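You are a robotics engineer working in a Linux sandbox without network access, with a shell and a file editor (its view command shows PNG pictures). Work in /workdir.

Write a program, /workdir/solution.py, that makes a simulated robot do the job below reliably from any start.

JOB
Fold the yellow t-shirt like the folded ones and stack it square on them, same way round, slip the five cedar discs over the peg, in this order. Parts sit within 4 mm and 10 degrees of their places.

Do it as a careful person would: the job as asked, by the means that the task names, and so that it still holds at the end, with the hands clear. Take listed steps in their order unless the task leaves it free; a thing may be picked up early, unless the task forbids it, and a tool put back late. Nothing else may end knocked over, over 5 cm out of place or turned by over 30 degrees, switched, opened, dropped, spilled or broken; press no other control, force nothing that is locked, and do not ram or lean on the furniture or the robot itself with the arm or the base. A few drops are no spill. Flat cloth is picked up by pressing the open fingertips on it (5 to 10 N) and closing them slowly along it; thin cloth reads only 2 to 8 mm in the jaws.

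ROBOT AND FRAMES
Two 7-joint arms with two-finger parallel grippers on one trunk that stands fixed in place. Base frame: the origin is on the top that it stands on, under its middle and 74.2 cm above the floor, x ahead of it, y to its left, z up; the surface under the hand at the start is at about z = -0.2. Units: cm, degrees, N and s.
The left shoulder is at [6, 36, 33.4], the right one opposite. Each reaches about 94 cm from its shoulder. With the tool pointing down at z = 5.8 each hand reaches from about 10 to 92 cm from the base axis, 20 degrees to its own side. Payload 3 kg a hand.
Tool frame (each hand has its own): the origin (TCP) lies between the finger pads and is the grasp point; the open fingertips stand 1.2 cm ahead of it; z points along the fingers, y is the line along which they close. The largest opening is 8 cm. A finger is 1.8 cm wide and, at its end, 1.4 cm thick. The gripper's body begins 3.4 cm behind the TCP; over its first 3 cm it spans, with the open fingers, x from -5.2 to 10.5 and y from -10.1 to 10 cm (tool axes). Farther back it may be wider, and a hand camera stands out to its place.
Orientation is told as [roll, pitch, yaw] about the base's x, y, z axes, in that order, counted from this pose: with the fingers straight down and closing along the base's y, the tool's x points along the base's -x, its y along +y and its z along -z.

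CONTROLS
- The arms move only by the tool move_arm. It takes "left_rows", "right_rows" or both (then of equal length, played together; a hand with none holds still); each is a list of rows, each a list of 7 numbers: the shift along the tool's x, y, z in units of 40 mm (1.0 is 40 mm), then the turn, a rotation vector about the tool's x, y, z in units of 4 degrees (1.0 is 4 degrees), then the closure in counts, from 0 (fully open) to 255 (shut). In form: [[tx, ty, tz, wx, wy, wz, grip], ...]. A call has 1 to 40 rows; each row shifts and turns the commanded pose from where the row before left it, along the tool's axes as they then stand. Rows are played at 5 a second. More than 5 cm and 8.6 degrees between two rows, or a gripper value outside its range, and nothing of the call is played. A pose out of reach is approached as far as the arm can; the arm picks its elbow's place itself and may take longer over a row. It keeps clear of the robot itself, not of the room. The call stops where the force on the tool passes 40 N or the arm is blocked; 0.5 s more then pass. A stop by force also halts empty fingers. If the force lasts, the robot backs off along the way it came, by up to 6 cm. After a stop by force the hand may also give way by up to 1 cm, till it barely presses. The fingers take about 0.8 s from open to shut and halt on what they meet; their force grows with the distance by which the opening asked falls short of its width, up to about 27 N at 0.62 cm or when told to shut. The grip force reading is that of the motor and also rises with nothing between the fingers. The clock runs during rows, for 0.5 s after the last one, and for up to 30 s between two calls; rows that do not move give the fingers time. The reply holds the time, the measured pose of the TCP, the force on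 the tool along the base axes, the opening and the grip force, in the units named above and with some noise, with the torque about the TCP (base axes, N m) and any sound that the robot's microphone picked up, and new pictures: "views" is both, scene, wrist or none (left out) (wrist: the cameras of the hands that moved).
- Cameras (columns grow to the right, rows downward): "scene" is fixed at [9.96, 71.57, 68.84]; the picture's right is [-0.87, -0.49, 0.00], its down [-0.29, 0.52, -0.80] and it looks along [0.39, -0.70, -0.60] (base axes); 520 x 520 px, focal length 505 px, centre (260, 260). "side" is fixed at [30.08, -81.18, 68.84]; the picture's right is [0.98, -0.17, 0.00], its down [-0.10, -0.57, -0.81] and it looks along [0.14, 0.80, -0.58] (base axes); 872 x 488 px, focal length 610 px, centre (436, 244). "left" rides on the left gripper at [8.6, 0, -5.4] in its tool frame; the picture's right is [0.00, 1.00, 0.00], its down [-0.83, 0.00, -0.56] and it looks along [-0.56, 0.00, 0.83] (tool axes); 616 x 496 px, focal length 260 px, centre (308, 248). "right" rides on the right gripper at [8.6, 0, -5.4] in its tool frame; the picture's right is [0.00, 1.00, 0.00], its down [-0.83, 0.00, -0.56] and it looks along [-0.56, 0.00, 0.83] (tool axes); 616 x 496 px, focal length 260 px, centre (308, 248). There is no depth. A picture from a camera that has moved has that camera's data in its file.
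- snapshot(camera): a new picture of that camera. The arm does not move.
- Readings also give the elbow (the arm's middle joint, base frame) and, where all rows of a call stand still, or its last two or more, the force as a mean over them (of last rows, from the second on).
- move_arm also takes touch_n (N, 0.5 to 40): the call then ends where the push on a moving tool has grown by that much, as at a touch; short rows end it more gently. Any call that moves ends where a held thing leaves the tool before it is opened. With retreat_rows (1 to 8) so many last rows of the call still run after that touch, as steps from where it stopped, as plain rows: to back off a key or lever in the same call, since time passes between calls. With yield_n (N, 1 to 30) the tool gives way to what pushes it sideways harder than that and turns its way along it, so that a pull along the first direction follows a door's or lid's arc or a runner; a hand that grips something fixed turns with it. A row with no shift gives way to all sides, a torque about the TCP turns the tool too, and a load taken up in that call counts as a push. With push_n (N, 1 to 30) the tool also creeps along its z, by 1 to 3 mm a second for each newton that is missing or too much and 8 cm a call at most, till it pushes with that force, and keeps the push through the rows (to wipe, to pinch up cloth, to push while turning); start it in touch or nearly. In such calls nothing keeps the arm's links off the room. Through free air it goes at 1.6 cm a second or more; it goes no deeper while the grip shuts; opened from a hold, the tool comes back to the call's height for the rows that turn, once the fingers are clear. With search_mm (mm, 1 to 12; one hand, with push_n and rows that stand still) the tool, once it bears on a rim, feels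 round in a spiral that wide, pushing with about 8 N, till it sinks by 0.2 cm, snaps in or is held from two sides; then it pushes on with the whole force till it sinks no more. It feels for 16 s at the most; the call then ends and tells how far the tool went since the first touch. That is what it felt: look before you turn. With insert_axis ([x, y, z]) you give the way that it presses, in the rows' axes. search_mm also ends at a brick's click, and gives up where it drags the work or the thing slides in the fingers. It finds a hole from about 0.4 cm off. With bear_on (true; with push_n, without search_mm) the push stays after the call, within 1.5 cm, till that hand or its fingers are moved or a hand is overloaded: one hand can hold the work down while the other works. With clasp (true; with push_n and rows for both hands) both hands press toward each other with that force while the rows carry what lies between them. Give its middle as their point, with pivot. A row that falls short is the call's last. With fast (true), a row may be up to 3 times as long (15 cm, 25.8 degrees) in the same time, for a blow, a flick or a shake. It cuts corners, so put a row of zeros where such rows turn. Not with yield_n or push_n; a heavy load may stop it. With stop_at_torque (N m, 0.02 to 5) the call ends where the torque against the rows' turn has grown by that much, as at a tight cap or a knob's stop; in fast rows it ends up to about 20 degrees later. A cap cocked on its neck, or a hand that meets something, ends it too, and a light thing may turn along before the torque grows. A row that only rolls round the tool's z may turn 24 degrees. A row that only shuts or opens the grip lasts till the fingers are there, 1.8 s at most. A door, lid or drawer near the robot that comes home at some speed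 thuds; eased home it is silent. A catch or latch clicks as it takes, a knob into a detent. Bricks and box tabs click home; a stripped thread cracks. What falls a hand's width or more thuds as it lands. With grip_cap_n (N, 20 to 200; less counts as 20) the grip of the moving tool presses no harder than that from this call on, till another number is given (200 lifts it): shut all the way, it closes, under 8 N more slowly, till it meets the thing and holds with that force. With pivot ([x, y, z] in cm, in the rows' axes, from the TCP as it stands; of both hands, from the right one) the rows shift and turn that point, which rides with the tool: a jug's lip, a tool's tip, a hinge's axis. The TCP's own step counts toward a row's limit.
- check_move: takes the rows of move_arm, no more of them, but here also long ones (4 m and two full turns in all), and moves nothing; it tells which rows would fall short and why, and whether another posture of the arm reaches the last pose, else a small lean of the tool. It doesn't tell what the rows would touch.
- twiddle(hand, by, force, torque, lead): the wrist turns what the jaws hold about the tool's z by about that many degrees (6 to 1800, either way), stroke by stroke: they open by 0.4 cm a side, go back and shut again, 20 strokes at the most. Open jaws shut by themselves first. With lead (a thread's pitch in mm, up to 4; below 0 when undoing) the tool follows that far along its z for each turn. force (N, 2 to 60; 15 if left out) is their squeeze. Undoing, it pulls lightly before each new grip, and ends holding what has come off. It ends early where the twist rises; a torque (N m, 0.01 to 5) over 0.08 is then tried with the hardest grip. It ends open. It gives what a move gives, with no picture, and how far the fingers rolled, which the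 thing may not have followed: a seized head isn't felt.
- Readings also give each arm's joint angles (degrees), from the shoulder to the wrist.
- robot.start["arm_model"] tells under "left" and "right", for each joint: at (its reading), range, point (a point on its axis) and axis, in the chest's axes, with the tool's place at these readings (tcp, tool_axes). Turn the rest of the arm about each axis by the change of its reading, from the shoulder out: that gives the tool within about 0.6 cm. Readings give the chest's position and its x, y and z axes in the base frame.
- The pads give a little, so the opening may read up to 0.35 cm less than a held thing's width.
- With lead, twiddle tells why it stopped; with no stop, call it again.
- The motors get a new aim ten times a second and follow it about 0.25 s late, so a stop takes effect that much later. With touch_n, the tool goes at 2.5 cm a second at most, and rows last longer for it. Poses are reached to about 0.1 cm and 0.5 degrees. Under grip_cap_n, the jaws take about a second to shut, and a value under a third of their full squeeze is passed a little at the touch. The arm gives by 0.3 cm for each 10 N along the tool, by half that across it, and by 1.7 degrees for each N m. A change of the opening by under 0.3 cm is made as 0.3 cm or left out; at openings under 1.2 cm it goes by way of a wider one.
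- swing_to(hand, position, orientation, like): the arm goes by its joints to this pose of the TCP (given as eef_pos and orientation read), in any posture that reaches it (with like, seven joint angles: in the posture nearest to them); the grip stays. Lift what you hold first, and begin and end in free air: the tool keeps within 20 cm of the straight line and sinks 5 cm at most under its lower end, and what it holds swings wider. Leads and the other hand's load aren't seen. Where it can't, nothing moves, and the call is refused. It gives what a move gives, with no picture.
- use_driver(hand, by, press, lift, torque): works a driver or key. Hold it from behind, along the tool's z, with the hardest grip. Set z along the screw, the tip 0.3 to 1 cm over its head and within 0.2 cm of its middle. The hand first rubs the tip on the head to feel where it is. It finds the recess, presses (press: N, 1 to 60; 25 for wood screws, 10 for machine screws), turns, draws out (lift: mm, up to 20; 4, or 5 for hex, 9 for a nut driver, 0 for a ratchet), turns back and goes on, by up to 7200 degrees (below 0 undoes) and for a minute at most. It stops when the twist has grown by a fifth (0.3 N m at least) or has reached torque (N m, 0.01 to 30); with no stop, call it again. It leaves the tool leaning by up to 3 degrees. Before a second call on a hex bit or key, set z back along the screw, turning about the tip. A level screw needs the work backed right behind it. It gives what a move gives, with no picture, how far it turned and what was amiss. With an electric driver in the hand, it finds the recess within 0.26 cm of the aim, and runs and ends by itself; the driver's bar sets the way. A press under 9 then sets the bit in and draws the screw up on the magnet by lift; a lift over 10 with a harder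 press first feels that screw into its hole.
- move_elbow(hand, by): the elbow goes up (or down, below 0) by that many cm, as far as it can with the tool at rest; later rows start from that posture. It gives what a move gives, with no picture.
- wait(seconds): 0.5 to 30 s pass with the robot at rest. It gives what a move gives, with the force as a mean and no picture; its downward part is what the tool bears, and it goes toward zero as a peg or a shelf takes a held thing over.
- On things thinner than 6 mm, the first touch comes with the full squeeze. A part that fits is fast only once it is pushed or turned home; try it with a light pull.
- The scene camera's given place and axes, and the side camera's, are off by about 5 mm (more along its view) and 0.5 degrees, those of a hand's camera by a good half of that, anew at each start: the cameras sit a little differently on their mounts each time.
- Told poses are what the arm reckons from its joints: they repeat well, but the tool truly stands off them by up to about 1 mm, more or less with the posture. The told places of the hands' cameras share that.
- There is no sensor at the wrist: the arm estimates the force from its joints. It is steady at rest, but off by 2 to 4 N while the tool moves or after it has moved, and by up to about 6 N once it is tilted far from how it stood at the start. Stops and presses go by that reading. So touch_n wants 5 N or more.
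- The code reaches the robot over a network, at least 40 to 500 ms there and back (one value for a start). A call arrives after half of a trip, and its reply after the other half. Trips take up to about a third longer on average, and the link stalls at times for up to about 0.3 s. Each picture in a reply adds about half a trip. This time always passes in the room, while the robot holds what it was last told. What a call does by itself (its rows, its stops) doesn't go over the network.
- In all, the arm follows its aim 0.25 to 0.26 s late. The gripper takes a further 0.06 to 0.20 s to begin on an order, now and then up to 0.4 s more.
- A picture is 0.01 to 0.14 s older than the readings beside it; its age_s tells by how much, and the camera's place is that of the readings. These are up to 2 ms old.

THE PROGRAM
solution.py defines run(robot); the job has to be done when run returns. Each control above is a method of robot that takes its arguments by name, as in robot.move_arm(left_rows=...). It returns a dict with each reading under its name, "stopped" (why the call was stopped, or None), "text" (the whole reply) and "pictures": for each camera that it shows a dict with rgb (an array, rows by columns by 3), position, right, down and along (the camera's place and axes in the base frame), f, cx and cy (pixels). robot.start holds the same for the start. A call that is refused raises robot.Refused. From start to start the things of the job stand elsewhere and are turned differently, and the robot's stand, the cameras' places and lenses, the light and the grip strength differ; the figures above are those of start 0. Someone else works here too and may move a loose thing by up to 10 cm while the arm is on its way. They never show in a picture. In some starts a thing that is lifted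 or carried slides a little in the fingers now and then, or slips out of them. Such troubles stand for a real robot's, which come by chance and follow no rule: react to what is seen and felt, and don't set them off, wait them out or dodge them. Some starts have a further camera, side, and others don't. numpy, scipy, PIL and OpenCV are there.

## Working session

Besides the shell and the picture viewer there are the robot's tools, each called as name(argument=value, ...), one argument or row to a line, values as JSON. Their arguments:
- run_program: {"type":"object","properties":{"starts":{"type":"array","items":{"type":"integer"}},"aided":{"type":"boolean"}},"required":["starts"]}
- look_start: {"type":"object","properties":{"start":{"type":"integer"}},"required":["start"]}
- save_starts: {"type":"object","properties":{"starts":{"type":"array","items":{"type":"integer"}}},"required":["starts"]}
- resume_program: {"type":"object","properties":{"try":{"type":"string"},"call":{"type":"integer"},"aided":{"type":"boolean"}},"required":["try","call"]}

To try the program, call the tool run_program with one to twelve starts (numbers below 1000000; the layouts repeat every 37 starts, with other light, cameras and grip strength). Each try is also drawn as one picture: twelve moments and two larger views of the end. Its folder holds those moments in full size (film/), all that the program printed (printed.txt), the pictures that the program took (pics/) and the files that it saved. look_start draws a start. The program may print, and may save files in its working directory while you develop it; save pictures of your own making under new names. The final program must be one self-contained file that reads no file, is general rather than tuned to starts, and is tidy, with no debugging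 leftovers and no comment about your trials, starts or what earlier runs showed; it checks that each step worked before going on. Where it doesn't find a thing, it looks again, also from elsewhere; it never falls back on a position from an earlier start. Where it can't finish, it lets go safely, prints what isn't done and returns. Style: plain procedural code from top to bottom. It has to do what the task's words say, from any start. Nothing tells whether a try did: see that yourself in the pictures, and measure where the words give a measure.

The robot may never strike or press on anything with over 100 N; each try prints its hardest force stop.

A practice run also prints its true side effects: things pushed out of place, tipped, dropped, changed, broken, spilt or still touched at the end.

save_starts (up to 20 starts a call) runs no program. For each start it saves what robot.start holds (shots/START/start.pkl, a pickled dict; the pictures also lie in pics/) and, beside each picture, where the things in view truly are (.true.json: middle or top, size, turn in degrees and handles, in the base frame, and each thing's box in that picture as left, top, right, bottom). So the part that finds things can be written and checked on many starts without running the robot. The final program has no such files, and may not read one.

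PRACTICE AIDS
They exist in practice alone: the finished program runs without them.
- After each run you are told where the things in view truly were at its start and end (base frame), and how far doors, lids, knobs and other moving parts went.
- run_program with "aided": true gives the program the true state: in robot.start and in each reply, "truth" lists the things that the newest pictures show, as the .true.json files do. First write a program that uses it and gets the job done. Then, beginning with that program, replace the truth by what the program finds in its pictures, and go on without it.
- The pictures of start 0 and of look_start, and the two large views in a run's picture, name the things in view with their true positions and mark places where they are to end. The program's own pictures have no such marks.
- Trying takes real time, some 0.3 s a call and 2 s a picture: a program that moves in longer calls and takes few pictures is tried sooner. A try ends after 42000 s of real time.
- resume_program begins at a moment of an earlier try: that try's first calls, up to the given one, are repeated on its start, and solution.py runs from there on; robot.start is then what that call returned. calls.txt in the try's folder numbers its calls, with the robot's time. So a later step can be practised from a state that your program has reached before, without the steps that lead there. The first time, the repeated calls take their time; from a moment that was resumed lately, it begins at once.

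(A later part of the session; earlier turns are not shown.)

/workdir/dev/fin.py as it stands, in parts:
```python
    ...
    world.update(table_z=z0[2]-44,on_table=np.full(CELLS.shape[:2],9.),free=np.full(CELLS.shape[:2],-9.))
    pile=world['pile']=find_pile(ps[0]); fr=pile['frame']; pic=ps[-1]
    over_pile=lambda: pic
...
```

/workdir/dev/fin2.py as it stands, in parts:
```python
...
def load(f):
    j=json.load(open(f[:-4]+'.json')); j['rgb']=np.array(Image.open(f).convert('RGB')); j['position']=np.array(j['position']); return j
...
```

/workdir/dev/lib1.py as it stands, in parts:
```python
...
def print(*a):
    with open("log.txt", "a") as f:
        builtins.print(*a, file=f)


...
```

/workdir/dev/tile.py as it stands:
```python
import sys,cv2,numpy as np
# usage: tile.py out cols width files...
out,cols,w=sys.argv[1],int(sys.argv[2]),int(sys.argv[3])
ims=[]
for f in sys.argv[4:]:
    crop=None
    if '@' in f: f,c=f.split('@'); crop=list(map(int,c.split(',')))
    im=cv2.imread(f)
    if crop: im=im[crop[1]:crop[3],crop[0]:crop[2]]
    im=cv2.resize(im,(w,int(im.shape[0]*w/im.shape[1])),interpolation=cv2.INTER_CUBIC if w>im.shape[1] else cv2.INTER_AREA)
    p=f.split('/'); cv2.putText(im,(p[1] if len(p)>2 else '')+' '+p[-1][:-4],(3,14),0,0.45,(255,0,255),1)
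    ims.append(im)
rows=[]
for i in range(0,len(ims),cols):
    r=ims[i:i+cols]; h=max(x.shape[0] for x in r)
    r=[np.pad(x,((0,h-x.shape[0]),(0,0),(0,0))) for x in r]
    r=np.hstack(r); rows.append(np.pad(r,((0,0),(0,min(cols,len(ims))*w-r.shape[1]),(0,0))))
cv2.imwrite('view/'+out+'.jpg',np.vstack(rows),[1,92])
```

run_program(
  starts=[562,563,564,565,566,567,568,569,570,571,572,573],
)

```text
start 562: the program ran to its end; ended at 842 s after 321 calls; force stops 0; side effects: none; picture: runs/061_start562/film.png
truly, at the start (base frame, cm): yellow t-shirt middle [51.5, -28.5, 3.0], its own corners (two of the hem, then the upper outer ends) [[48.6, -30.3, 0.8], [51.2, -30.4, 0.1], [58.9, -35.8, 0.1], [46.8, -19.3, 0.1]], the middle of its top edge [55.4, -26.0, 0.2], 22% lying open; cedar disc middle [24.1, 9.0, 1.6], turned -98.0 degrees; cedar disc middle [24.1, 14.4, 1.6], turned 87.0 degrees; cedar disc middle [24.9, 19.6, 1.6], turned -101.0 degrees; cedar disc middle [24.9, 27.6, 1.6], turned 87.0 degrees; cedar disc middle [26.9, 33.3, 1.6], turned 163.0 degrees; folded green t-shirt middle [52.3, 24.5, 3.9], turned 88.0 degrees; folded blue t-shirt middle [52.4, 25.4, 1.8], turned 86.0 degrees; washing board middle [48.3, 25.2, 4.8], turned 87.0 degrees; orange towel middle [60.6, 51.5, 2.5], its own corners [[61.4, 59.5, 0.5], [50.7, 50.1, 1.5], [69.3, 46.0, 0.3], [57.6, 57.7, 5.3]], 24% lying open; cedar board middle [24.5, 21.0, 0.4], turned 87.0 degrees
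truly, at the end (base frame, cm): yellow t-shirt middle [52.9, 24.8, 6.5], its own corners (two of the hem, then the upper outer ends) [[46.8, 22.1, 5.4], [45.4, 30.1, 5.5], [49.9, 21.1, 6.2], [47.5, 28.0, 5.7]], the middle of its top edge [40.7, 24.5, 5.1], 27% lying open; cedar disc middle [33.7, 26.1, 1.6], turned -33.0 degrees; cedar disc middle [33.8, 26.1, 3.2], turned 135.0 degrees; cedar disc middle [33.7, 26.1, 4.8], turned -37.0 degrees; cedar disc middle [33.8, 26.1, 6.4], turned 160.0 degrees; cedar disc middle [33.8, 26.0, 8.0], turned -133.0 degrees; folded green t-shirt middle [52.3, 24.5, 3.9], turned 88.0 degrees; washing board middle [48.3, 25.3, 4.8], turned 87.0 degrees; folded blue t-shirt middle [52.5, 25.4, 1.8], turned 85.0 degrees; cedar board middle [24.5, 21.1, 0.4], turned 87.0 degrees; orange towel middle [60.6, 51.5, 2.5], its own corners [[61.4, 59.5, 0.5], [50.7, 50.1, 1.5], [69.3, 46.0, 0.3], [57.6, 57.7, 5.3]], 24% lying open

start 563: the program ran to its end; ended at 1642 s after 626 calls; force stops 1, the hardest at 40 N; side effects: none; picture: runs/061_start563/film.png
truly, at the start (base frame, cm): yellow t-shirt middle [48.5, -39.3, 2.5], its own corners (two of the hem, then the upper outer ends) [[46.1, -41.6, 0.3], [48.7, -41.2, -0.4], [57.4, -44.8, -0.4], [42.0, -31.3, -0.4]], the middle of its top edge [51.8, -35.9, -0.3], 22% lying open; cedar disc middle [21.9, -2.9, 1.1], turned -28.0 degrees; cedar disc middle [23.1, 5.2, 1.1], turned 92.0 degrees; cedar disc middle [22.9, 11.8, 1.1], turned 92.0 degrees; cedar disc middle [22.7, 18.3, 1.1], turned 92.0 degrees; cedar disc middle [22.4, 24.9, 1.1], turned 92.0 degrees; folded green t-shirt middle [50.3, 17.7, 3.4], turned 93.0 degrees; folded blue t-shirt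 middle [50.3, 18.5, 1.3], turned 91.0 degrees; washing board middle [46.2, 18.1, 4.3], turned 92.0 degrees; orange towel middle [56.2, 45.3, 2.0], its own corners [[56.2, 53.3, 0.0], [46.4, 43.1, 1.0], [65.3, 40.6, -0.2], [52.6, 51.2, 4.8]], 24% lying open
truly, at the end (base frame, cm): yellow t-shirt middle [52.1, 17.8, 6.0], its own corners (two of the hem, then the upper outer ends) [[45.4, 15.5, 4.6], [45.6, 20.1, 5.0], [46.6, 20.2, 5.8], [49.8, 18.6, 6.9]], the middle of its top edge [41.5, 17.3, 4.8], 24% lying open; cedar disc middle [31.8, 17.6, 1.1], turned 40.0 degrees; cedar disc middle [31.8, 17.5, 2.7], turned 155.0 degrees; cedar disc middle [31.8, 17.5, 4.3], turned 161.0 degrees; cedar disc middle [31.7, 17.5, 5.9], turned 158.0 degrees; cedar disc middle [31.7, 17.5, 7.5], turned 159.0 degrees; folded green t-shirt middle [50.3, 17.7, 3.4], turned 93.0 degrees; washing board middle [46.2, 18.1, 4.3], turned 92.0 degrees; folded blue t-shirt middle [50.4, 18.6, 1.3], turned 91.0 degrees; cedar board middle [22.9, 11.8, -0.1], turned 92.0 degrees; orange towel middle [56.2, 45.3, 2.0], its own corners [[56.2, 53.3, 0.0], [46.4, 43.1, 1.0], [65.3, 40.6, -0.2], [52.6, 51.2, 4.8]], 24% lying open

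start 564: the program ran to its end; ended at 1392 s after 471 calls; force stops 1, the hardest at 60 N; side effects: none; picture: runs/061_start564/film.png
truly, at the start (base frame, cm): yellow t-shirt middle [36.7, -63.5, 2.4], its own corners (two of the hem, then the upper outer ends) [[33.4, -64.3, 0.2], [35.9, -65.2, -0.5], [41.6, -72.7, -0.6], [35.0, -53.3, -0.5]], the middle of its top edge [41.2, -62.2, -0.5], 21% lying open; cedar disc middle [6.8, -15.6, 0.7], turned 154.0 degrees; cedar disc middle [12.0, -9.1, 0.9], turned 40.0 degrees; cedar disc middle [11.4, -2.9, 0.9], turned 85.0 degrees; cedar disc middle [13.8, -15.9, 0.7], turned 76.0 degrees; cedar disc middle [9.3, 12.1, 0.7], turned 129.0 degrees; folded green t-shirt middle [39.0, -2.6, 3.3], turned 85.0 degrees; folded blue t-shirt middle [39.2, -1.7, 1.1], turned 83.0 degrees; washing board middle [35.0, -1.7, 4.1], turned 84.0 degrees
truly, at the end (base frame, cm): yellow t-shirt middle [40.9, -3.0, 5.9], its own corners (two of the hem, then the upper outer ends) [[31.9, -5.7, 5.5], [31.4, -1.1, 5.0], [37.7, -7.0, 5.8], [35.8, 2.6, 5.8]], the middle of its top edge [29.6, -0.8, 4.5], 25% lying open; cedar disc middle [20.6, -0.1, 7.3], turned -97.0 degrees; cedar disc middle [20.7, -0.1, 0.9], turned 109.0 degrees; cedar disc middle [20.7, -0.1, 4.1], turned -176.0 degrees; cedar disc middle [20.6, -0.1, 2.5], turned 179.0 degrees; cedar disc middle [20.6, -0.1, 5.7], turned -163.0 degrees; folded green t-shirt middle [39.1, -2.5, 3.3], turned 85.0 degrees; washing board middle [35.0, -1.6, 4.1], turned 84.0 degrees; folded blue t-shirt middle [39.2, -1.7, 1.1], turned 83.0 degrees; cedar board middle [11.5, -2.9, -0.3], turned 85.0 degrees; orange towel middle [48.5, 24.0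, 1.8], its own corners [[49.7, 31.9, -0.2], [38.6, 23.1, 0.8], [57.0, 18.1, -0.4], [45.8, 30.3, 4.7]], 24% lying open

start 565: the program ran to its end; ended at 957 s after 351 calls; force stops 1, the hardest at 48 N; side effects: none; picture: runs/061_start565/film.png
truly, at the start (base frame, cm): yellow t-shirt middle [47.0, -61.1, 2.4], its own corners (two of the hem, then the upper outer ends) [[43.9, -62.5, 0.2], [46.5, -63.0, -0.5], [53.3, -69.4, -0.5], [43.7, -51.3, -0.4]], the middle of its top edge [51.3, -59.2, -0.4], 22% lying open; cedar disc middle [16.6, -20.0, 0.7], turned 99.0 degrees; cedar disc middle [18.8, -13.8, 1.0], turned 136.0 degrees; cedar disc middle [16.4, -3.1, 0.8], turned -51.0 degrees; cedar disc middle [22.2, 3.8, 1.0], turned 101.0 degrees; cedar disc middle [22.1, 13.7, 0.8], turned 64.0 degrees; folded green t-shirt middle [47.7, 0.5, 3.3], turned 88.0 degrees; folded blue t-shirt middle [47.8, 1.3, 1.2], turned 85.0 degrees; washing board middle [43.7, 1.2, 4.2], turned 87.0 degrees; orange towel middle [56.1, 27.4, 1.9], its own corners [[56.9, 35.4, -0.1], [46.2, 26.1, 0.9], [64.8, 21.8, -0.3], [53.1, 33.6, 4.7]], 24% lying open
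truly, at the end (base frame, cm): yellow t-shirt middle [48.0, -0.3, 6.0], its own corners (two of the hem, then the upper outer ends) [[38.6, -2.5, 4.5], [43.9, 4.0, 4.5], [41.9, -3.4, 6.6], [43.2, 5.4, 5.0]], the middle of its top edge [36.4, -0.2, 4.4], 25% lying open; cedar disc middle [29.2, 2.0, 7.4], turned -170.0 degrees; cedar disc middle [29.3, 2.1, 2.6], turned 161.0 degrees; cedar disc middle [29.2, 2.0, 1.0], turned 26.0 degrees; cedar disc middle [29.2, 2.1, 4.2], turned -57.0 degrees; cedar disc middle [29.2, 2.1, 5.8], turned 150.0 degrees; folded green t-shirt middle [47.7, 0.4, 3.3], turned 88.0 degrees; washing board middle [43.7, 1.2, 4.2], turned 87.0 degrees; folded blue t-shirt middle [47.9, 1.3, 1.2], turned 85.0 degrees; cedar board middle [19.9, -3.0, -0.2], turned 87.0 degrees; orange towel middle [56.1, 27.4, 1.9], its own corners [[56.9, 35.4, -0.1], [46.2, 26.1, 0.9], [64.8, 21.8, -0.3], [53.1, 33.6, 4.7]], 24% lying open

start 566: the program ran to its end; ended at 733 s after 337 calls; force stops 0; side effects: none; picture: runs/061_start566/film.png
truly, at the start (base frame, cm): yellow t-shirt middle [52.2, -36.5, 2.2], its own corners (two of the hem, then the upper outer ends) [[48.9, -37.3, -0.1], [51.4, -38.3, -0.8], [57.0, -45.8, -0.8], [50.7, -26.3, -0.7]], the middle of its top edge [56.8, -35.4, -0.7], 21% lying open; cedar disc middle [18.4, -3.3, 0.6], turned 56.0 degrees; cedar disc middle [17.7, 6.7, 0.7], turned 100.0 degrees; cedar disc middle [16.6, 13.2, 0.7], turned 100.0 degrees; cedar disc middle [15.4, 19.7, 0.7], turned 100.0 degrees; cedar disc middle [14.3, 26.2, 0.7], turned 100.0 degrees; folded green t-shirt middle [42.9, 22.8, 3.0], turned 101.0 degrees; folded blue t-shirt middle [42.8, 23.6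, 0.9], turned 98.0 degrees; washing board middle [38.8, 22.6, 3.9], turned 100.0 degrees; orange towel middle [44.9, 50.9, 1.6], its own corners [[43.9, 58.9, -0.4], [35.6, 47.4, 0.6], [54.7, 47.5, -0.6], [40.6, 56.3, 4.5]], 24% lying open
truly, at the end (base frame, cm): yellow t-shirt middle [44.4, 23.0, 5.6], its own corners (two of the hem, then the upper outer ends) [[38.1, 19.4, 4.4], [34.6, 26.4, 4.7], [40.5, 20.1, 5.9], [37.9, 24.6, 6.4]], the middle of its top edge [33.9, 20.0, 4.2], 27% lying open; cedar disc middle [24.6, 20.1, 0.7], turned 130.0 degrees; cedar disc middle [24.5, 20.0, 2.3], turned 166.0 degrees; cedar disc middle [24.6, 19.9, 3.9], turned 128.0 degrees; cedar disc middle [24.6, 20.0, 5.5], turned 167.0 degrees; cedar disc middle [24.6, 20.0, 7.1], turned 163.0 degrees; folded green t-shirt middle [42.9, 22.7, 3.0], turned 101.0 degrees; washing board middle [38.8, 22.5, 3.9], turned 100.0 degrees; folded blue t-shirt middle [42.9, 23.6, 0.9], turned 99.0 degrees; cedar board middle [16.6, 13.2, -0.5], turned 100.0 degrees; orange towel middle [44.9, 50.9, 1.6], its own corners [[43.9, 58.9, -0.4], [35.6, 47.4, 0.6], [54.7, 47.5, -0.6], [40.6, 56.3, 4.5]], 24% lying open

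start 567: the program ran to its end; ended at 882 s after 379 calls; force stops 0; side effects: none; picture: runs/061_start567/film.png
truly, at the start (base frame, cm): yellow t-shirt middle [47.8, -36.9, 2.8], its own corners (two of the hem, then the upper outer ends) [[44.5, -37.3, 0.6], [46.8, -38.5, -0.1], [51.6, -46.6, -0.1], [47.4, -26.6, -0.1]], the middle of its top edge [52.5, -36.2, 0.0], 22% lying open; cedar disc middle [17.1, -5.1, 1.4], turned 95.0 degrees; cedar disc middle [16.6, 1.5, 1.4], turned 95.0 degrees; cedar disc middle [14.2, 8.0, 1.4], turned 91.0 degrees; cedar disc middle [13.2, 14.0, 1.4], turned 175.0 degrees; cedar disc middle [11.2, 20.6, 1.1], turned 9.0 degrees; folded green t-shirt middle [43.1, 15.3, 3.7], turned 96.0 degrees; folded blue t-shirt middle [43.2, 16.1, 1.6], turned 93.0 degrees; washing board middle [39.0, 15.4, 4.6], turned 95.0 degrees; orange towel middle [47.8, 43.1, 2.3], its own corners [[47.5, 51.1, 0.3], [38.2, 40.4, 1.3], [57.2, 38.8, 0.1], [43.9, 48.8, 5.1]], 24% lying open
truly, at the end (base frame, cm): yellow t-shirt middle [44.5, 15.4, 6.4], its own corners (two of the hem, then the upper outer ends) [[38.2, 13.6, 5.3], [35.7, 17.7, 5.5], [38.5, 12.8, 5.4], [39.5, 19.4, 6.7]], the middle of its top edge [33.7, 14.1, 4.9], 25% lying open; cedar disc middle [24.9, 14.5, 1.4], turned 163.0 degrees; cedar disc middle [24.8, 14.5, 3.0], turned -171.0 degrees; cedar disc middle [24.8, 14.5, 4.6], turned 160.0 degrees; cedar disc middle [24.9, 14.6, 6.2], turned -119.0 degrees; cedar disc middle [24.8, 14.5, 7.8], turned 71.0 degrees; folded green t-shirt middle [43.4, 15.3, 3.7], turned 95.0 degrees; washing board middle [39.3, 15.5, 4.6], turned 94.0 degrees; folded blue t-shirt middle [43.4, 16.2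, 1.6], turned 92.0 degrees; cedar board middle [16.0, 8.1, 0.2], turned 94.0 degrees; orange towel middle [47.8, 43.1, 2.3], its own corners [[47.5, 51.1, 0.3], [38.2, 40.4, 1.3], [57.2, 38.8, 0.1], [43.9, 48.8, 5.1]], 24% lying open

start 568: the program ran to its end; ended at 988 s after 373 calls; force stops 0; side effects: none; picture: runs/061_start568/film.png
truly, at the start (base frame, cm): yellow t-shirt middle [37.9, -43.0, 2.3], its own corners (two of the hem, then the upper outer ends) [[34.5, -43.0, 0.1], [36.7, -44.5, -0.6], [40.5, -53.1, -0.6], [38.7, -32.7, -0.6]], the middle of its top edge [42.6, -42.9, -0.6], 21% lying open; cedar disc middle [14.6, -7.1, 0.7], turned -147.0 degrees; cedar disc middle [10.9, -0.1, 0.9], turned 93.0 degrees; cedar disc middle [7.9, 6.9, 0.9], turned 120.0 degrees; cedar disc middle [10.2, 13.1, 0.9], turned 93.0 degrees; cedar disc middle [7.9, 19.8, 0.9], turned -133.0 degrees; folded green t-shirt middle [37.8, 13.0, 3.2], turned 94.0 degrees; folded blue t-shirt middle [37.8, 13.8, 1.1], turned 92.0 degrees; washing board middle [33.7, 13.3, 4.1], turned 93.0 degrees
truly, at the end (base frame, cm): yellow t-shirt middle [38.3, 12.6, 5.8], its own corners (two of the hem, then the upper outer ends) [[27.1, 9.8, 4.6], [30.5, 16.6, 4.9], [34.4, 9.4, 6.4], [34.7, 14.1, 5.6]], the middle of its top edge [26.8, 10.4, 5.1], 25% lying open; cedar disc middle [19.5, 12.7, 0.9], turned -79.0 degrees; cedar disc middle [19.5, 12.5, 2.5], turned 160.0 degrees; cedar disc middle [19.5, 12.6, 5.7], turned -167.0 degrees; cedar disc middle [19.5, 12.6, 4.1], turned 159.0 degrees; cedar disc middle [19.4, 12.7, 7.3], turned -46.0 degrees; folded green t-shirt middle [38.0, 13.2, 3.2], turned 94.0 degrees; washing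 board middle [33.9, 13.4, 4.1], turned 93.0 degrees; folded blue t-shirt middle [38.1, 14.0, 1.1], turned 92.0 degrees; cedar board middle [10.5, 6.5, -0.3], turned 93.0 degrees; orange towel middle [43.1, 40.7, 1.8], its own corners [[43.0, 48.7, -0.2], [33.4, 38.3, 0.8], [52.4, 36.2, -0.4], [39.4, 46.5, 4.6]], 24% lying open

start 569: the program ran to its end; ended at 1283 s after 425 calls; force stops 0; side effects: none; picture: runs/061_start569/film.png
truly, at the start (base frame, cm): yellow t-shirt middle [23.5, -66.8, 2.5], its own corners (two of the hem, then the upper outer ends) [[20.1, -67.3, 0.3], [22.5, -68.5, -0.4], [27.6, -76.4, -0.4], [22.7, -56.5, -0.3]], the middle of its top edge [28.1, -66.0, -0.3], 21% lying open; cedar disc middle [6.8, -15.3, 1.1], turned -178.0 degrees; cedar disc middle [8.1, -9.3, 1.1], turned -166.0 degrees; cedar disc middle [11.4, -4.3, 1.1], turned 76.0 degrees; cedar disc middle [13.0, 2.1, 1.1], turned 76.0 degrees; cedar disc middle [12.7, 7.8, 1.1], turned 160.0 degrees; folded green t-shirt middle [39.4, -6.2, 3.4], turned 77.0 degrees; folded blue t-shirt middle [39.7, -5.4, 1.3], turned 74.0 degrees; washing board middle [35.5, -4.7, 4.3], turned 76.0 degrees; orange towel middle [52.7, 18.6, 2.0], its own corners [[55.0, 26.4, 0.0], [42.7, 19.2, 1.0], [60.2, 11.6, -0.2], [50.9, 25.3, 4.8]], 24% lying open
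truly, at the end (base frame, cm): yellow t-shirt middle [40.6, -6.8, 6.1], its own corners (two of the hem, then the upper outer ends) [[29.6, -8.7, 4.9], [35.9, -2.0, 6.2], [34.6, -9.0, 6.9], [36.1, -4.2, 7.2]], the middle of its top edge [30.1, -4.7, 4.6], 25% lying open; cedar disc middle [21.5, -1.2, 2.7], turned -75.0 degrees; cedar disc middle [21.5, -1.1, 1.1], turned -94.0 degrees; cedar disc middle [21.4, -1.1, 4.3], turned -179.0 degrees; cedar disc middle [21.5, -1.1, 7.5], turned 179.0 degrees; cedar disc middle [21.6, -1.1, 5.9], turned -158.0 degrees; folded green t-shirt middle [39.4, -6.2, 3.4], turned 77.0 degrees; washing board middle [35.6, -4.7, 4.3], turned 76.0 degrees; folded blue t-shirt middle [39.7, -5.4, 1.3], turned 74.0 degrees; cedar board middle [11.4, -4.3, -0.1], turned 76.0 degrees; orange towel middle [52.7, 18.6, 2.0], its own corners [[55.0, 26.4, 0.0], [42.7, 19.2, 1.0], [60.2, 11.6, -0.2], [50.9, 25.3, 4.8]], 24% lying open

start 570: the program ran to its end; ended at 1665 s after 610 calls; force stops 1, the hardest at 40 N; side effects: none; picture: runs/061_start570/film.png
truly, at the start (base frame, cm): yellow t-shirt middle [40.1, -46.9, 2.8], its own corners (two of the hem, then the upper outer ends) [[36.8, -47.7, 0.6], [39.3, -48.7, -0.1], [45.1, -56.0, -0.1], [38.3, -36.7, -0.1]], the middle of its top edge [44.6, -45.6, -0.1], 22% lying open; cedar disc middle [16.4, -8.0, 1.1], turned 39.0 degrees; cedar disc middle [18.4, 0.4, 1.2], turned 175.0 degrees; cedar disc middle [23.3, 6.9, 1.4], turned 76.0 degrees; cedar disc middle [25.0, 13.3, 1.4], turned 76.0 degrees; cedar disc middle [26.6, 19.7, 1.4], turned 76.0 degrees; folded green t-shirt middle [51.3, 5.0, 3.7], turned 77.0 degrees; folded blue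 t-shirt middle [51.6, 5.8, 1.6], turned 74.0 degrees; washing board middle [47.5, 6.4, 4.6], turned 76.0 degrees; orange towel middle [64.6, 29.8, 2.3], its own corners [[66.9, 37.5, 0.3], [54.6, 30.4, 1.2], [72.1, 22.7, 0.1], [62.8, 36.5, 5.1]], 24% lying open
truly, at the end (base frame, cm): yellow t-shirt middle [53.6, 5.7, 6.3], its own corners (two of the hem, then the upper outer ends) [[44.5, 4.4, 5.7], [46.4, 11.9, 4.9], [48.5, 2.9, 5.8], [52.8, 9.9, 7.4]], the middle of its top edge [43.5, 9.5, 4.9], 24% lying open; cedar disc middle [35.8, 12.3, 6.2], turned 54.0 degrees; cedar disc middle [35.8, 12.2, 7.8], turned 178.0 degrees; cedar disc middle [35.8, 12.2, 1.4], turned 117.0 degrees; cedar disc middle [35.7, 12.2, 3.0], turned 114.0 degrees; cedar disc middle [35.8, 12.2, 4.6], turned 120.0 degrees; folded green t-shirt middle [53.2, 5.8, 3.7], turned 73.0 degrees; washing board middle [49.5, 7.6, 4.6], turned 71.0 degrees; folded blue t-shirt middle [53.6, 6.9, 1.6], turned 70.0 degrees; cedar board middle [23.4, 6.9, 0.2], turned 76.0 degrees; orange towel middle [64.6, 29.8, 2.3], its own corners [[66.9, 37.5, 0.3], [54.6, 30.4, 1.2], [72.1, 22.7, 0.1], [62.8, 36.5, 5.1]], 24% lying open

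start 571: the program ran to its end; ended at 802 s after 317 calls; force stops 0; side effects: none; picture: runs/061_start571/film.png
truly, at the start (base frame, cm): yellow t-shirt middle [43.3, -61.6, 3.0], its own corners (two of the hem, then the upper outer ends) [[39.9, -61.8, 0.8], [42.2, -63.2, 0.1], [46.4, -71.6, 0.0], [43.6, -51.3, 0.1]], the middle of its top edge [48.0, -61.3, 0.1], 22% lying open; cedar disc middle [21.0, -21.0, 1.3], turned 48.0 degrees; cedar disc middle [17.6, -14.0, 1.5], turned -175.0 degrees; cedar disc middle [21.8, -6.2, 1.5], turned 105.0 degrees; cedar disc middle [19.9, 2.5, 1.5], turned 87.0 degrees; cedar disc middle [17.5, 9.0, 1.5], turned 170.0 degrees; folded green t-shirt middle [47.4, -0.5, 3.8], turned 88.0 degrees; folded blue t-shirt middle [47.5, 0.3, 1.7], turned 86.0 degrees; washing board middle [43.3, 0.2, 4.7], turned 87.0 degrees; orange towel middle [55.5, 26.5, 2.4], its own corners [[56.3, 34.5, 0.4], [45.6, 25.1, 1.4], [64.3, 21.0, 0.2], [52.4, 32.7, 5.3]], 24% lying open
truly, at the end (base frame, cm): yellow t-shirt middle [48.9, -0.3, 6.6], its own corners (two of the hem, then the upper outer ends) [[39.1, -1.6, 5.5], [42.2, 0.1, 6.7], [45.7, -1.2, 7.8], [45.0, 1.9, 7.6]], the middle of its top edge [39.8, -0.2, 5.0], 24% lying open; cedar disc middle [28.9, 0.8, 1.5], turned 118.0 degrees; cedar disc middle [28.8, 0.9, 6.3], turned -135.0 degrees; cedar disc middle [28.9, 0.9, 3.1], turned -169.0 degrees; cedar disc middle [29.0, 0.9, 4.7], turned 172.0 degrees; cedar disc middle [28.9, 0.8, 7.9], turned -108.0 degrees; folded green t-shirt middle [47.4, -0.5, 3.8], turned 88.0 degrees; washing board middle [43.3, 0.2, 4.7], turned 87.0 degrees; folded blue t-shirt middle [47.5, 0.3, 1.7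], turned 86.0 degrees; cedar board middle [19.6, -4.1, 0.3], turned 87.0 degrees; orange towel middle [55.5, 26.5, 2.4], its own corners [[56.3, 34.5, 0.4], [45.6, 25.1, 1.4], [64.3, 21.0, 0.2], [52.4, 32.7, 5.3]], 24% lying open

start 572: the program ran to its end; ended at 871 s after 372 calls; force stops 0; side effects: none; picture: runs/061_start572/film.png
truly, at the start (base frame, cm): yellow t-shirt middle [50.1, -37.2, 2.8], its own corners (two of the hem, then the upper outer ends) [[46.7, -37.3, 0.6], [48.9, -38.8, -0.1], [52.7, -47.3, -0.2], [50.8, -26.9, -0.1]], the middle of its top edge [54.8, -37.1, -0.1], 22% lying open; cedar disc middle [30.2, 9.8, 1.3], turned 78.0 degrees; cedar disc middle [31.6, 16.3, 1.3], turned 78.0 degrees; cedar disc middle [33.0, 22.7, 1.3], turned 78.0 degrees; cedar disc middle [34.4, 29.2, 1.3], turned 78.0 degrees; cedar disc middle [35.8, 35.6, 1.3], turned 78.0 degrees; folded green t-shirt middle [61.0, 21.7, 3.6], turned 79.0 degrees; washing board middle [57.1, 23.1, 4.5], turned 78.0 degrees; folded blue t-shirt middle [61.3, 22.5, 1.5], turned 76.0 degrees; cedar board middle [33.0, 22.7, 0.1], turned 78.0 degrees; orange towel middle [73.5, 47.0, 2.2], its own corners [[75.5, 54.8, 0.2], [63.5, 47.3, 1.2], [81.2, 40.2, 0.0], [71.5, 53.7, 5.1]], 24% lying open
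truly, at the end (base frame, cm): yellow t-shirt middle [61.9, 20.8, 6.3], its own corners (two of the hem, then the upper outer ends) [[55.7, 21.2, 5.3], [51.9, 26.2, 5.4], [58.9, 17.6, 5.8], [57.3, 24.3, 6.7]], the middle of its top edge [52.3, 23.1, 5.1], 25% lying open; cedar disc middle [43.1, 25.7, 1.3], turned 140.0 degrees; cedar disc middle [43.1, 25.7, 2.9], turned 135.0 degrees; cedar disc middle [43.2, 25.7, 4.5], turned 145.0 degrees; cedar disc middle [43.1, 25.8, 6.1], turned 138.0 degrees; cedar disc middle [43.2, 25.8, 7.7], turned 140.0 degrees; folded green t-shirt middle [61.2, 21.5, 3.6], turned 80.0 degrees; washing board middle [57.3, 22.8, 4.5], turned 78.0 degrees; folded blue t-shirt middle [61.4, 22.3, 1.5], turned 77.0 degrees; cedar board middle [33.0, 22.7, 0.1], turned 78.0 degrees; orange towel middle [73.5, 47.0, 2.2], its own corners [[75.5, 54.8, 0.2], [63.5, 47.3, 1.2], [81.2, 40.2, 0.0], [71.5, 53.7, 5.1]], 24% lying open

start 573: the program ran to its end; ended at 768 s after 303 calls; force stops 0; side effects: none; picture: runs/061_start573/film.png
truly, at the start (base frame, cm): yellow t-shirt middle [46.8, -40.6, 2.3], its own corners (two of the hem, then the upper outer ends) [[43.7, -41.9, 0.1], [46.3, -42.4, -0.6], [53.1, -48.8, -0.7], [43.5, -30.7, -0.6]], the middle of its top edge [51.1, -38.6, -0.6], 21% lying open; cedar disc middle [21.2, -3.3, 0.8], turned 81.0 degrees; cedar disc middle [22.3, 3.2, 0.8], turned 81.0 degrees; cedar disc middle [21.0, 9.6, 0.8], turned 46.0 degrees; cedar disc middle [24.4, 16.3, 0.8], turned 81.0 degrees; cedar disc middle [23.2, 23.7, 0.8], turned -21.0 degrees; folded green t-shirt middle [51.4, 10.2, 3.1], turned 82.0 degrees; folded blue t-shirt middle [51.6, 11.0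, 1.0], turned 79.0 degrees; washing board middle [47.4, 11.4, 4.0], turned 81.0 degrees; orange towel middle [62.5, 36.1, 1.7], its own corners [[64.2, 44.0, -0.3], [52.5, 35.8, 0.7], [70.6, 29.7, -0.5], [60.2, 42.6, 4.6]], 24% lying open; cedar board middle [23.3, 9.7, -0.4], turned 81.0 degrees
truly, at the end (base frame, cm): yellow t-shirt middle [52.4, 10.5, 5.7], its own corners (two of the hem, then the upper outer ends) [[41.4, 9.6, 4.4], [47.4, 16.8, 6.0], [48.0, 10.3, 6.3], [49.8, 14.3, 5.9]], the middle of its top edge [42.0, 12.6, 4.4], 25% lying open; cedar disc middle [33.2, 13.8, 0.8], turned 149.0 degrees; cedar disc middle [33.1, 13.8, 2.4], turned 149.0 degrees; cedar disc middle [33.1, 13.8, 4.0], turned 113.0 degrees; cedar disc middle [33.2, 13.8, 5.6], turned 149.0 degrees; cedar disc middle [33.2, 13.8, 7.2], turned 47.0 degrees; folded green t-shirt middle [51.4, 10.2, 3.1], turned 82.0 degrees; washing board middle [47.5, 11.4, 4.0], turned 81.0 degrees; folded blue t-shirt middle [51.6, 11.0, 1.0], turned 79.0 degrees; cedar board middle [23.3, 9.8, -0.4], turned 81.0 degrees; orange towel middle [62.5, 36.1, 1.7], its own corners [[64.2, 44.0, -0.3], [52.5, 35.8, 0.7], [70.6, 29.7, -0.5], [60.2, 42.6, 4.6]], 24% lying open
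```

```bash
cd /workdir && cat runs/061_start*/printed.txt; sed -i "s/<3\]/<6]/; s/pile=world\['pile'\]=find_pile(ps\[0\])/pile=world['pile']=find_pile(ps[-2])/" dev/fin.py && python3 dev/fin.py 061; for s in 563 564 569 570; do echo $s $(ls runs/061_start$s/pics/*_left.png | xargs -n1 basename | cut -c1-3); done
```

```text
562 fault 1.3 pile [22.1 18.2] size [23.4 19. ] at [-1.1  0.5] turn 4.0 edges [ 1.1 -0.2 -0.7  0.2] collar -0.2
563 fault 1.5 pile [21.8 18.2] size [22.2 17.9] at [ 0.8 -0.1] turn 4.0 edges [-0.8 -0.1  0.2 -0.7] collar -1.2
564 fault 1.7 pile [21.7 18.1] size [22.8 17.1] at [ 0.2 -0.2] turn 1.5 edges [-0.1 -0.5  0.2 -1.4] collar 0.8
565 fault 2.1 pile [22.1 18.4] size [23.1 18.2] at [-0.9 -0.9] turn -2.5 edges [ 0.9  0.3 -0.8 -1.1] collar -0.8
566 fault 1.6 pile [22.  18.4] size [22.5 20. ] at [ 0.6 -0.1] turn 4.5 edges [-0.5  1.1  0.6 -0. ] collar -1.2
567 fault 2.1 pile [22.1 18.5] size [22.7 19. ] at [0.1 0.2] turn -2.5 edges [ 0.  -0.3  0.1  0.6] collar -0.4
568 fault 1.7 pile [21.8 18.3] size [22.7 17.8] at [-1.1 -0.6] turn 0.5 edges [ 1.   0.1 -1.2 -1.2] collar -1.2
569 fault 1.3 pile [21.7 18.2] size [22.9 18.6] at [ 0.4 -0.3] turn 0.0 edges [-0.4  0.2  0.4 -0.5] collar -0.6
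570 fault 1.8 pile [21.8 18.4] size [22.2 18.3] at [-0.6  0.3] turn -1.0 edges [ 0.2 -0.7 -0.9  0. ] collar 0.8
571 fault 1.6 pile [21.6 17.9] size [21.9 16.9] at [0.5 0.1] turn -2.0 edges [-0.8 -1.2  0.1 -0.7] collar 0.8
572 fault 1.6 pile [22.1 18.2] size [22.4 18.7] at [-0.2 -0.6] turn 1.0 edges [ 0.   0.6 -0.5 -0.8] collar -0.2
573 fault 1.3 pile [21.9 18.4] size [22.5 18.5] at [-0.  -0.1] turn -5.0 edges [-0.6 -0.4 -0.2  0. ] collar 0.6
563 000 003 007 029 124 147 473 491
564 000 003 007 029 273 292
569 000 003 007 029 243 263 434
570 000 003 007 030 261 279 457 519
```

View /workdir/view/fin.jpg

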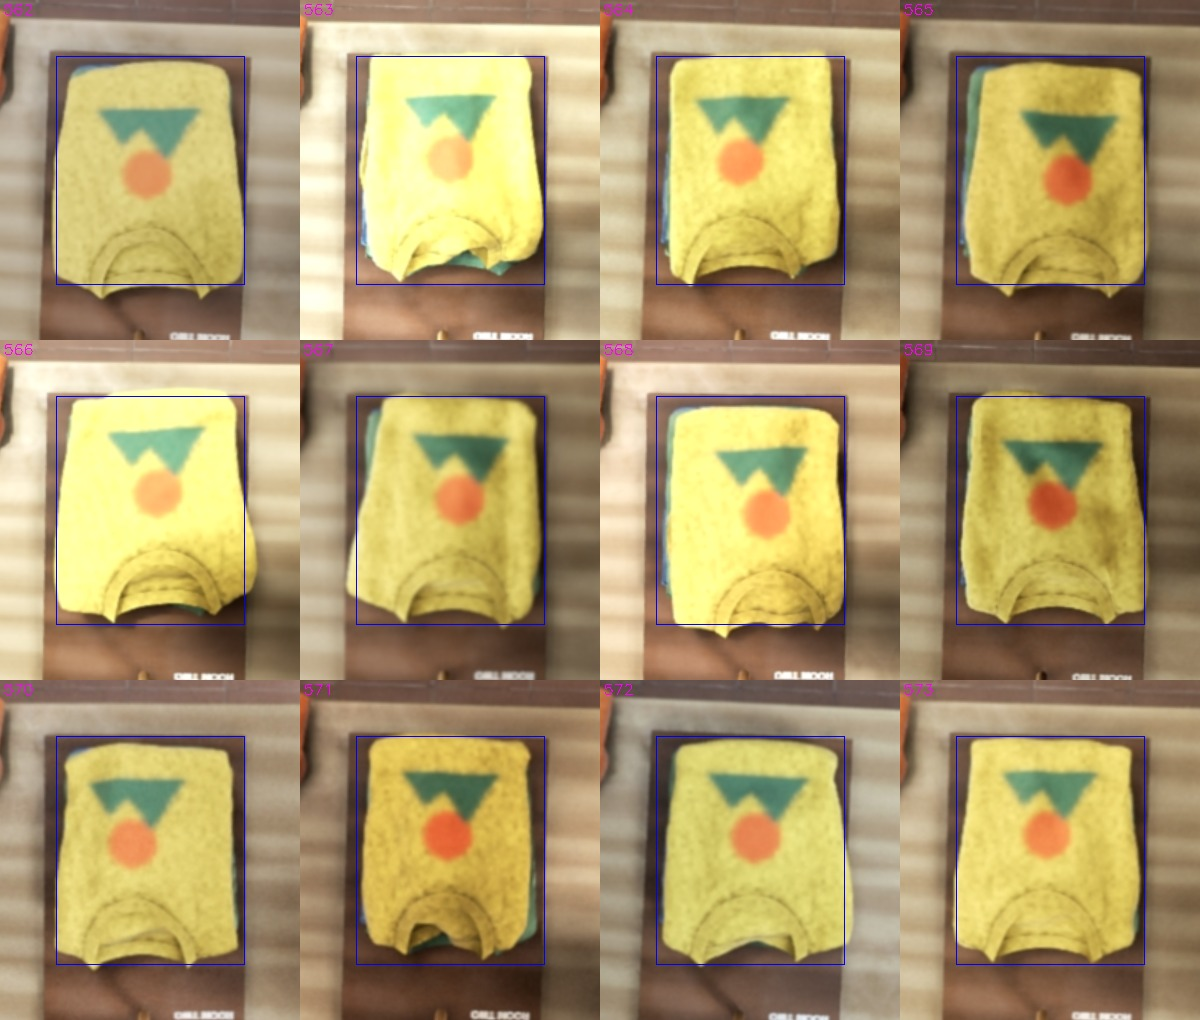

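View /workdir/runs/061_start570/film.png

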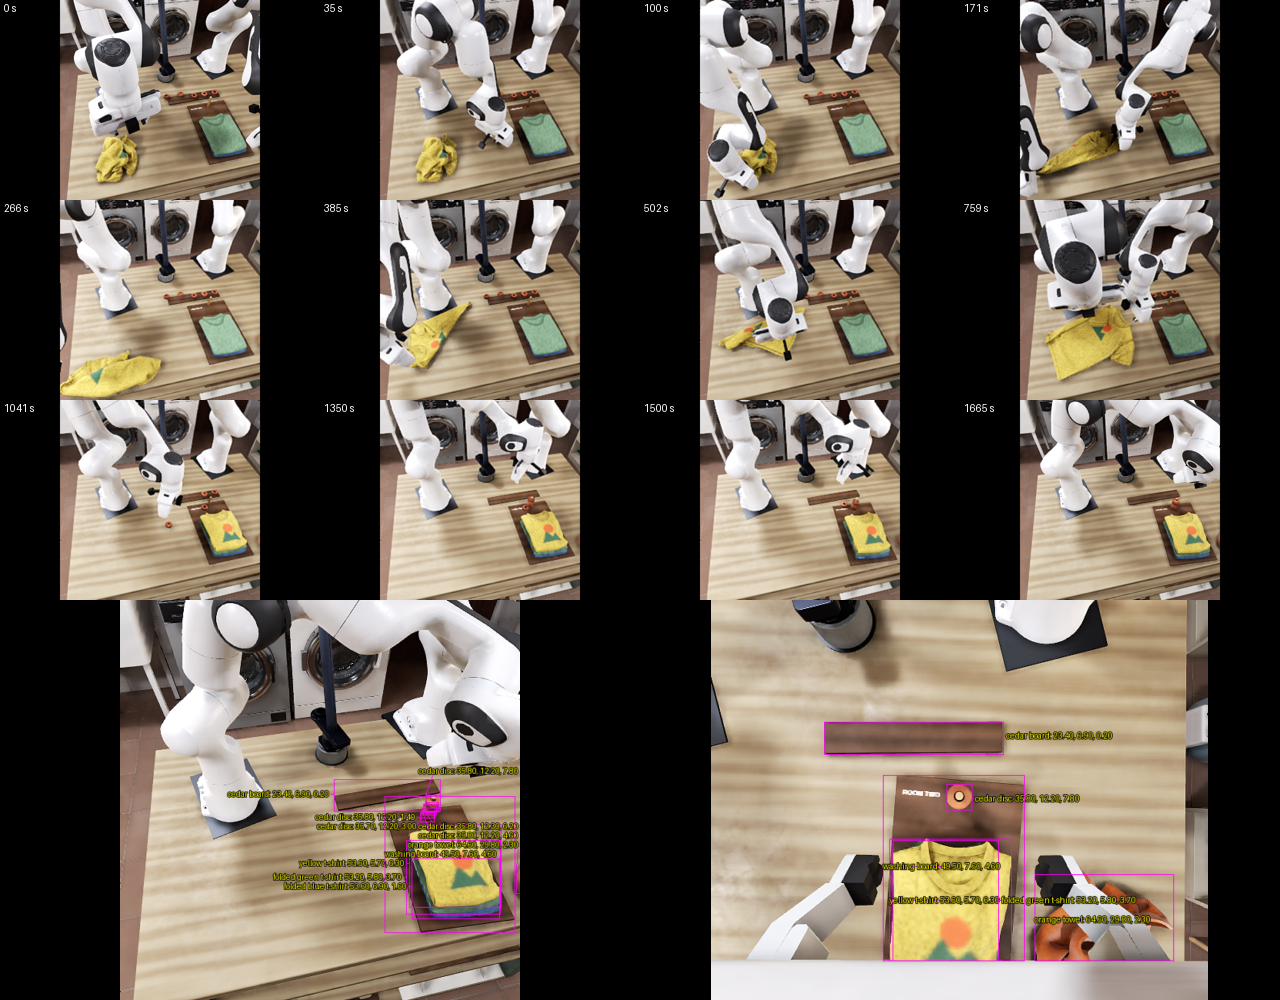

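```bash
cd /workdir && ls runs/061_start570/film; python3 - <<'E'
import glob,json,numpy as np
for f in sorted(glob.glob('/workdir/runs/061_start570/pics/*.json')):
    n=f.split('/')[-1]
    if int(n[:3])>375:
        j=json.load(open(f)); print(n[:5],np.round(j['position']).astype(int),end='; ')
E
```

```text
00_0s.png
01_35s.png
02_100s.png
03_171s.png
04_266s.png
05_385s.png
06_502s.png
07_759s.png
08_1041s.png
09_1350s.png
10_1500s.png
11_1665s.png
379_r [33 10 38]; 383_r [29  6 22]; 400_r [ 39 -23  22]; 415_r [33 10 38]; 420_r [18 20 22]; 436_r [ 39 -23  22]; 452_r [33 10 38]; 457_l [12 -8 24]; 470_r [ 34 -16  38]; 472_r [33 10 38]; 476_r [ 41 -23  22]; 491_r [33 10 38]; 495_r [19 -3 18]; 503_r [ 34 -16  38]; 505_r [33 10 38]; 508_r [33 10 27]; 512_r [34 11 27]; 514_r [34 11 38]; 519_l [19 -1 18]; 527_r [ 34 -16  38]; 529_r [34 11 38]; 532_r [34 11 27]; 535_r [34 11 27]; 537_r [34 11 38]; 541_r [30  6 26]; 558_r [ 39 -23  22]; 574_r [34 11 38]; 577_r [35 12 27]; 579_r [36 12 27]; 583_r [36 12 27]; 585_r [36 12 38]; 589_r [18  1 18]; 605_r [ 39 -23  22]; 616_r [ 34 -16  38]; 618_r [35 12 38]; 623_r [ 35 -21  22]; 638_r [ 39 -23  22]; 653_r [35 12 38]; 656_r [35 12 27]; 659_r [36 12 27]; 662_r [36 12 38]; 
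```

```bash
cd /workdir && P=runs/061_start570/pics; C=@158,80,458,380; python3 dev/tile.py d570 5 260 $P/452_right.png$C $P/470_right.png@300,60,600,360 $P/472_right.png$C $P/491_right.png$C $P/495_right.png$C $P/503_right.png@300,60,600,360 $P/505_right.png$C $P/519_left.png$C $P/527_right.png@300,60,600,360 $P/529_right.png$C $P/541_right.png$C $P/574_right.png$C $P/589_right.png$C $P/616_right.png@300,60,600,360 $P/662_right.png$C
```

```text
(no output)
```

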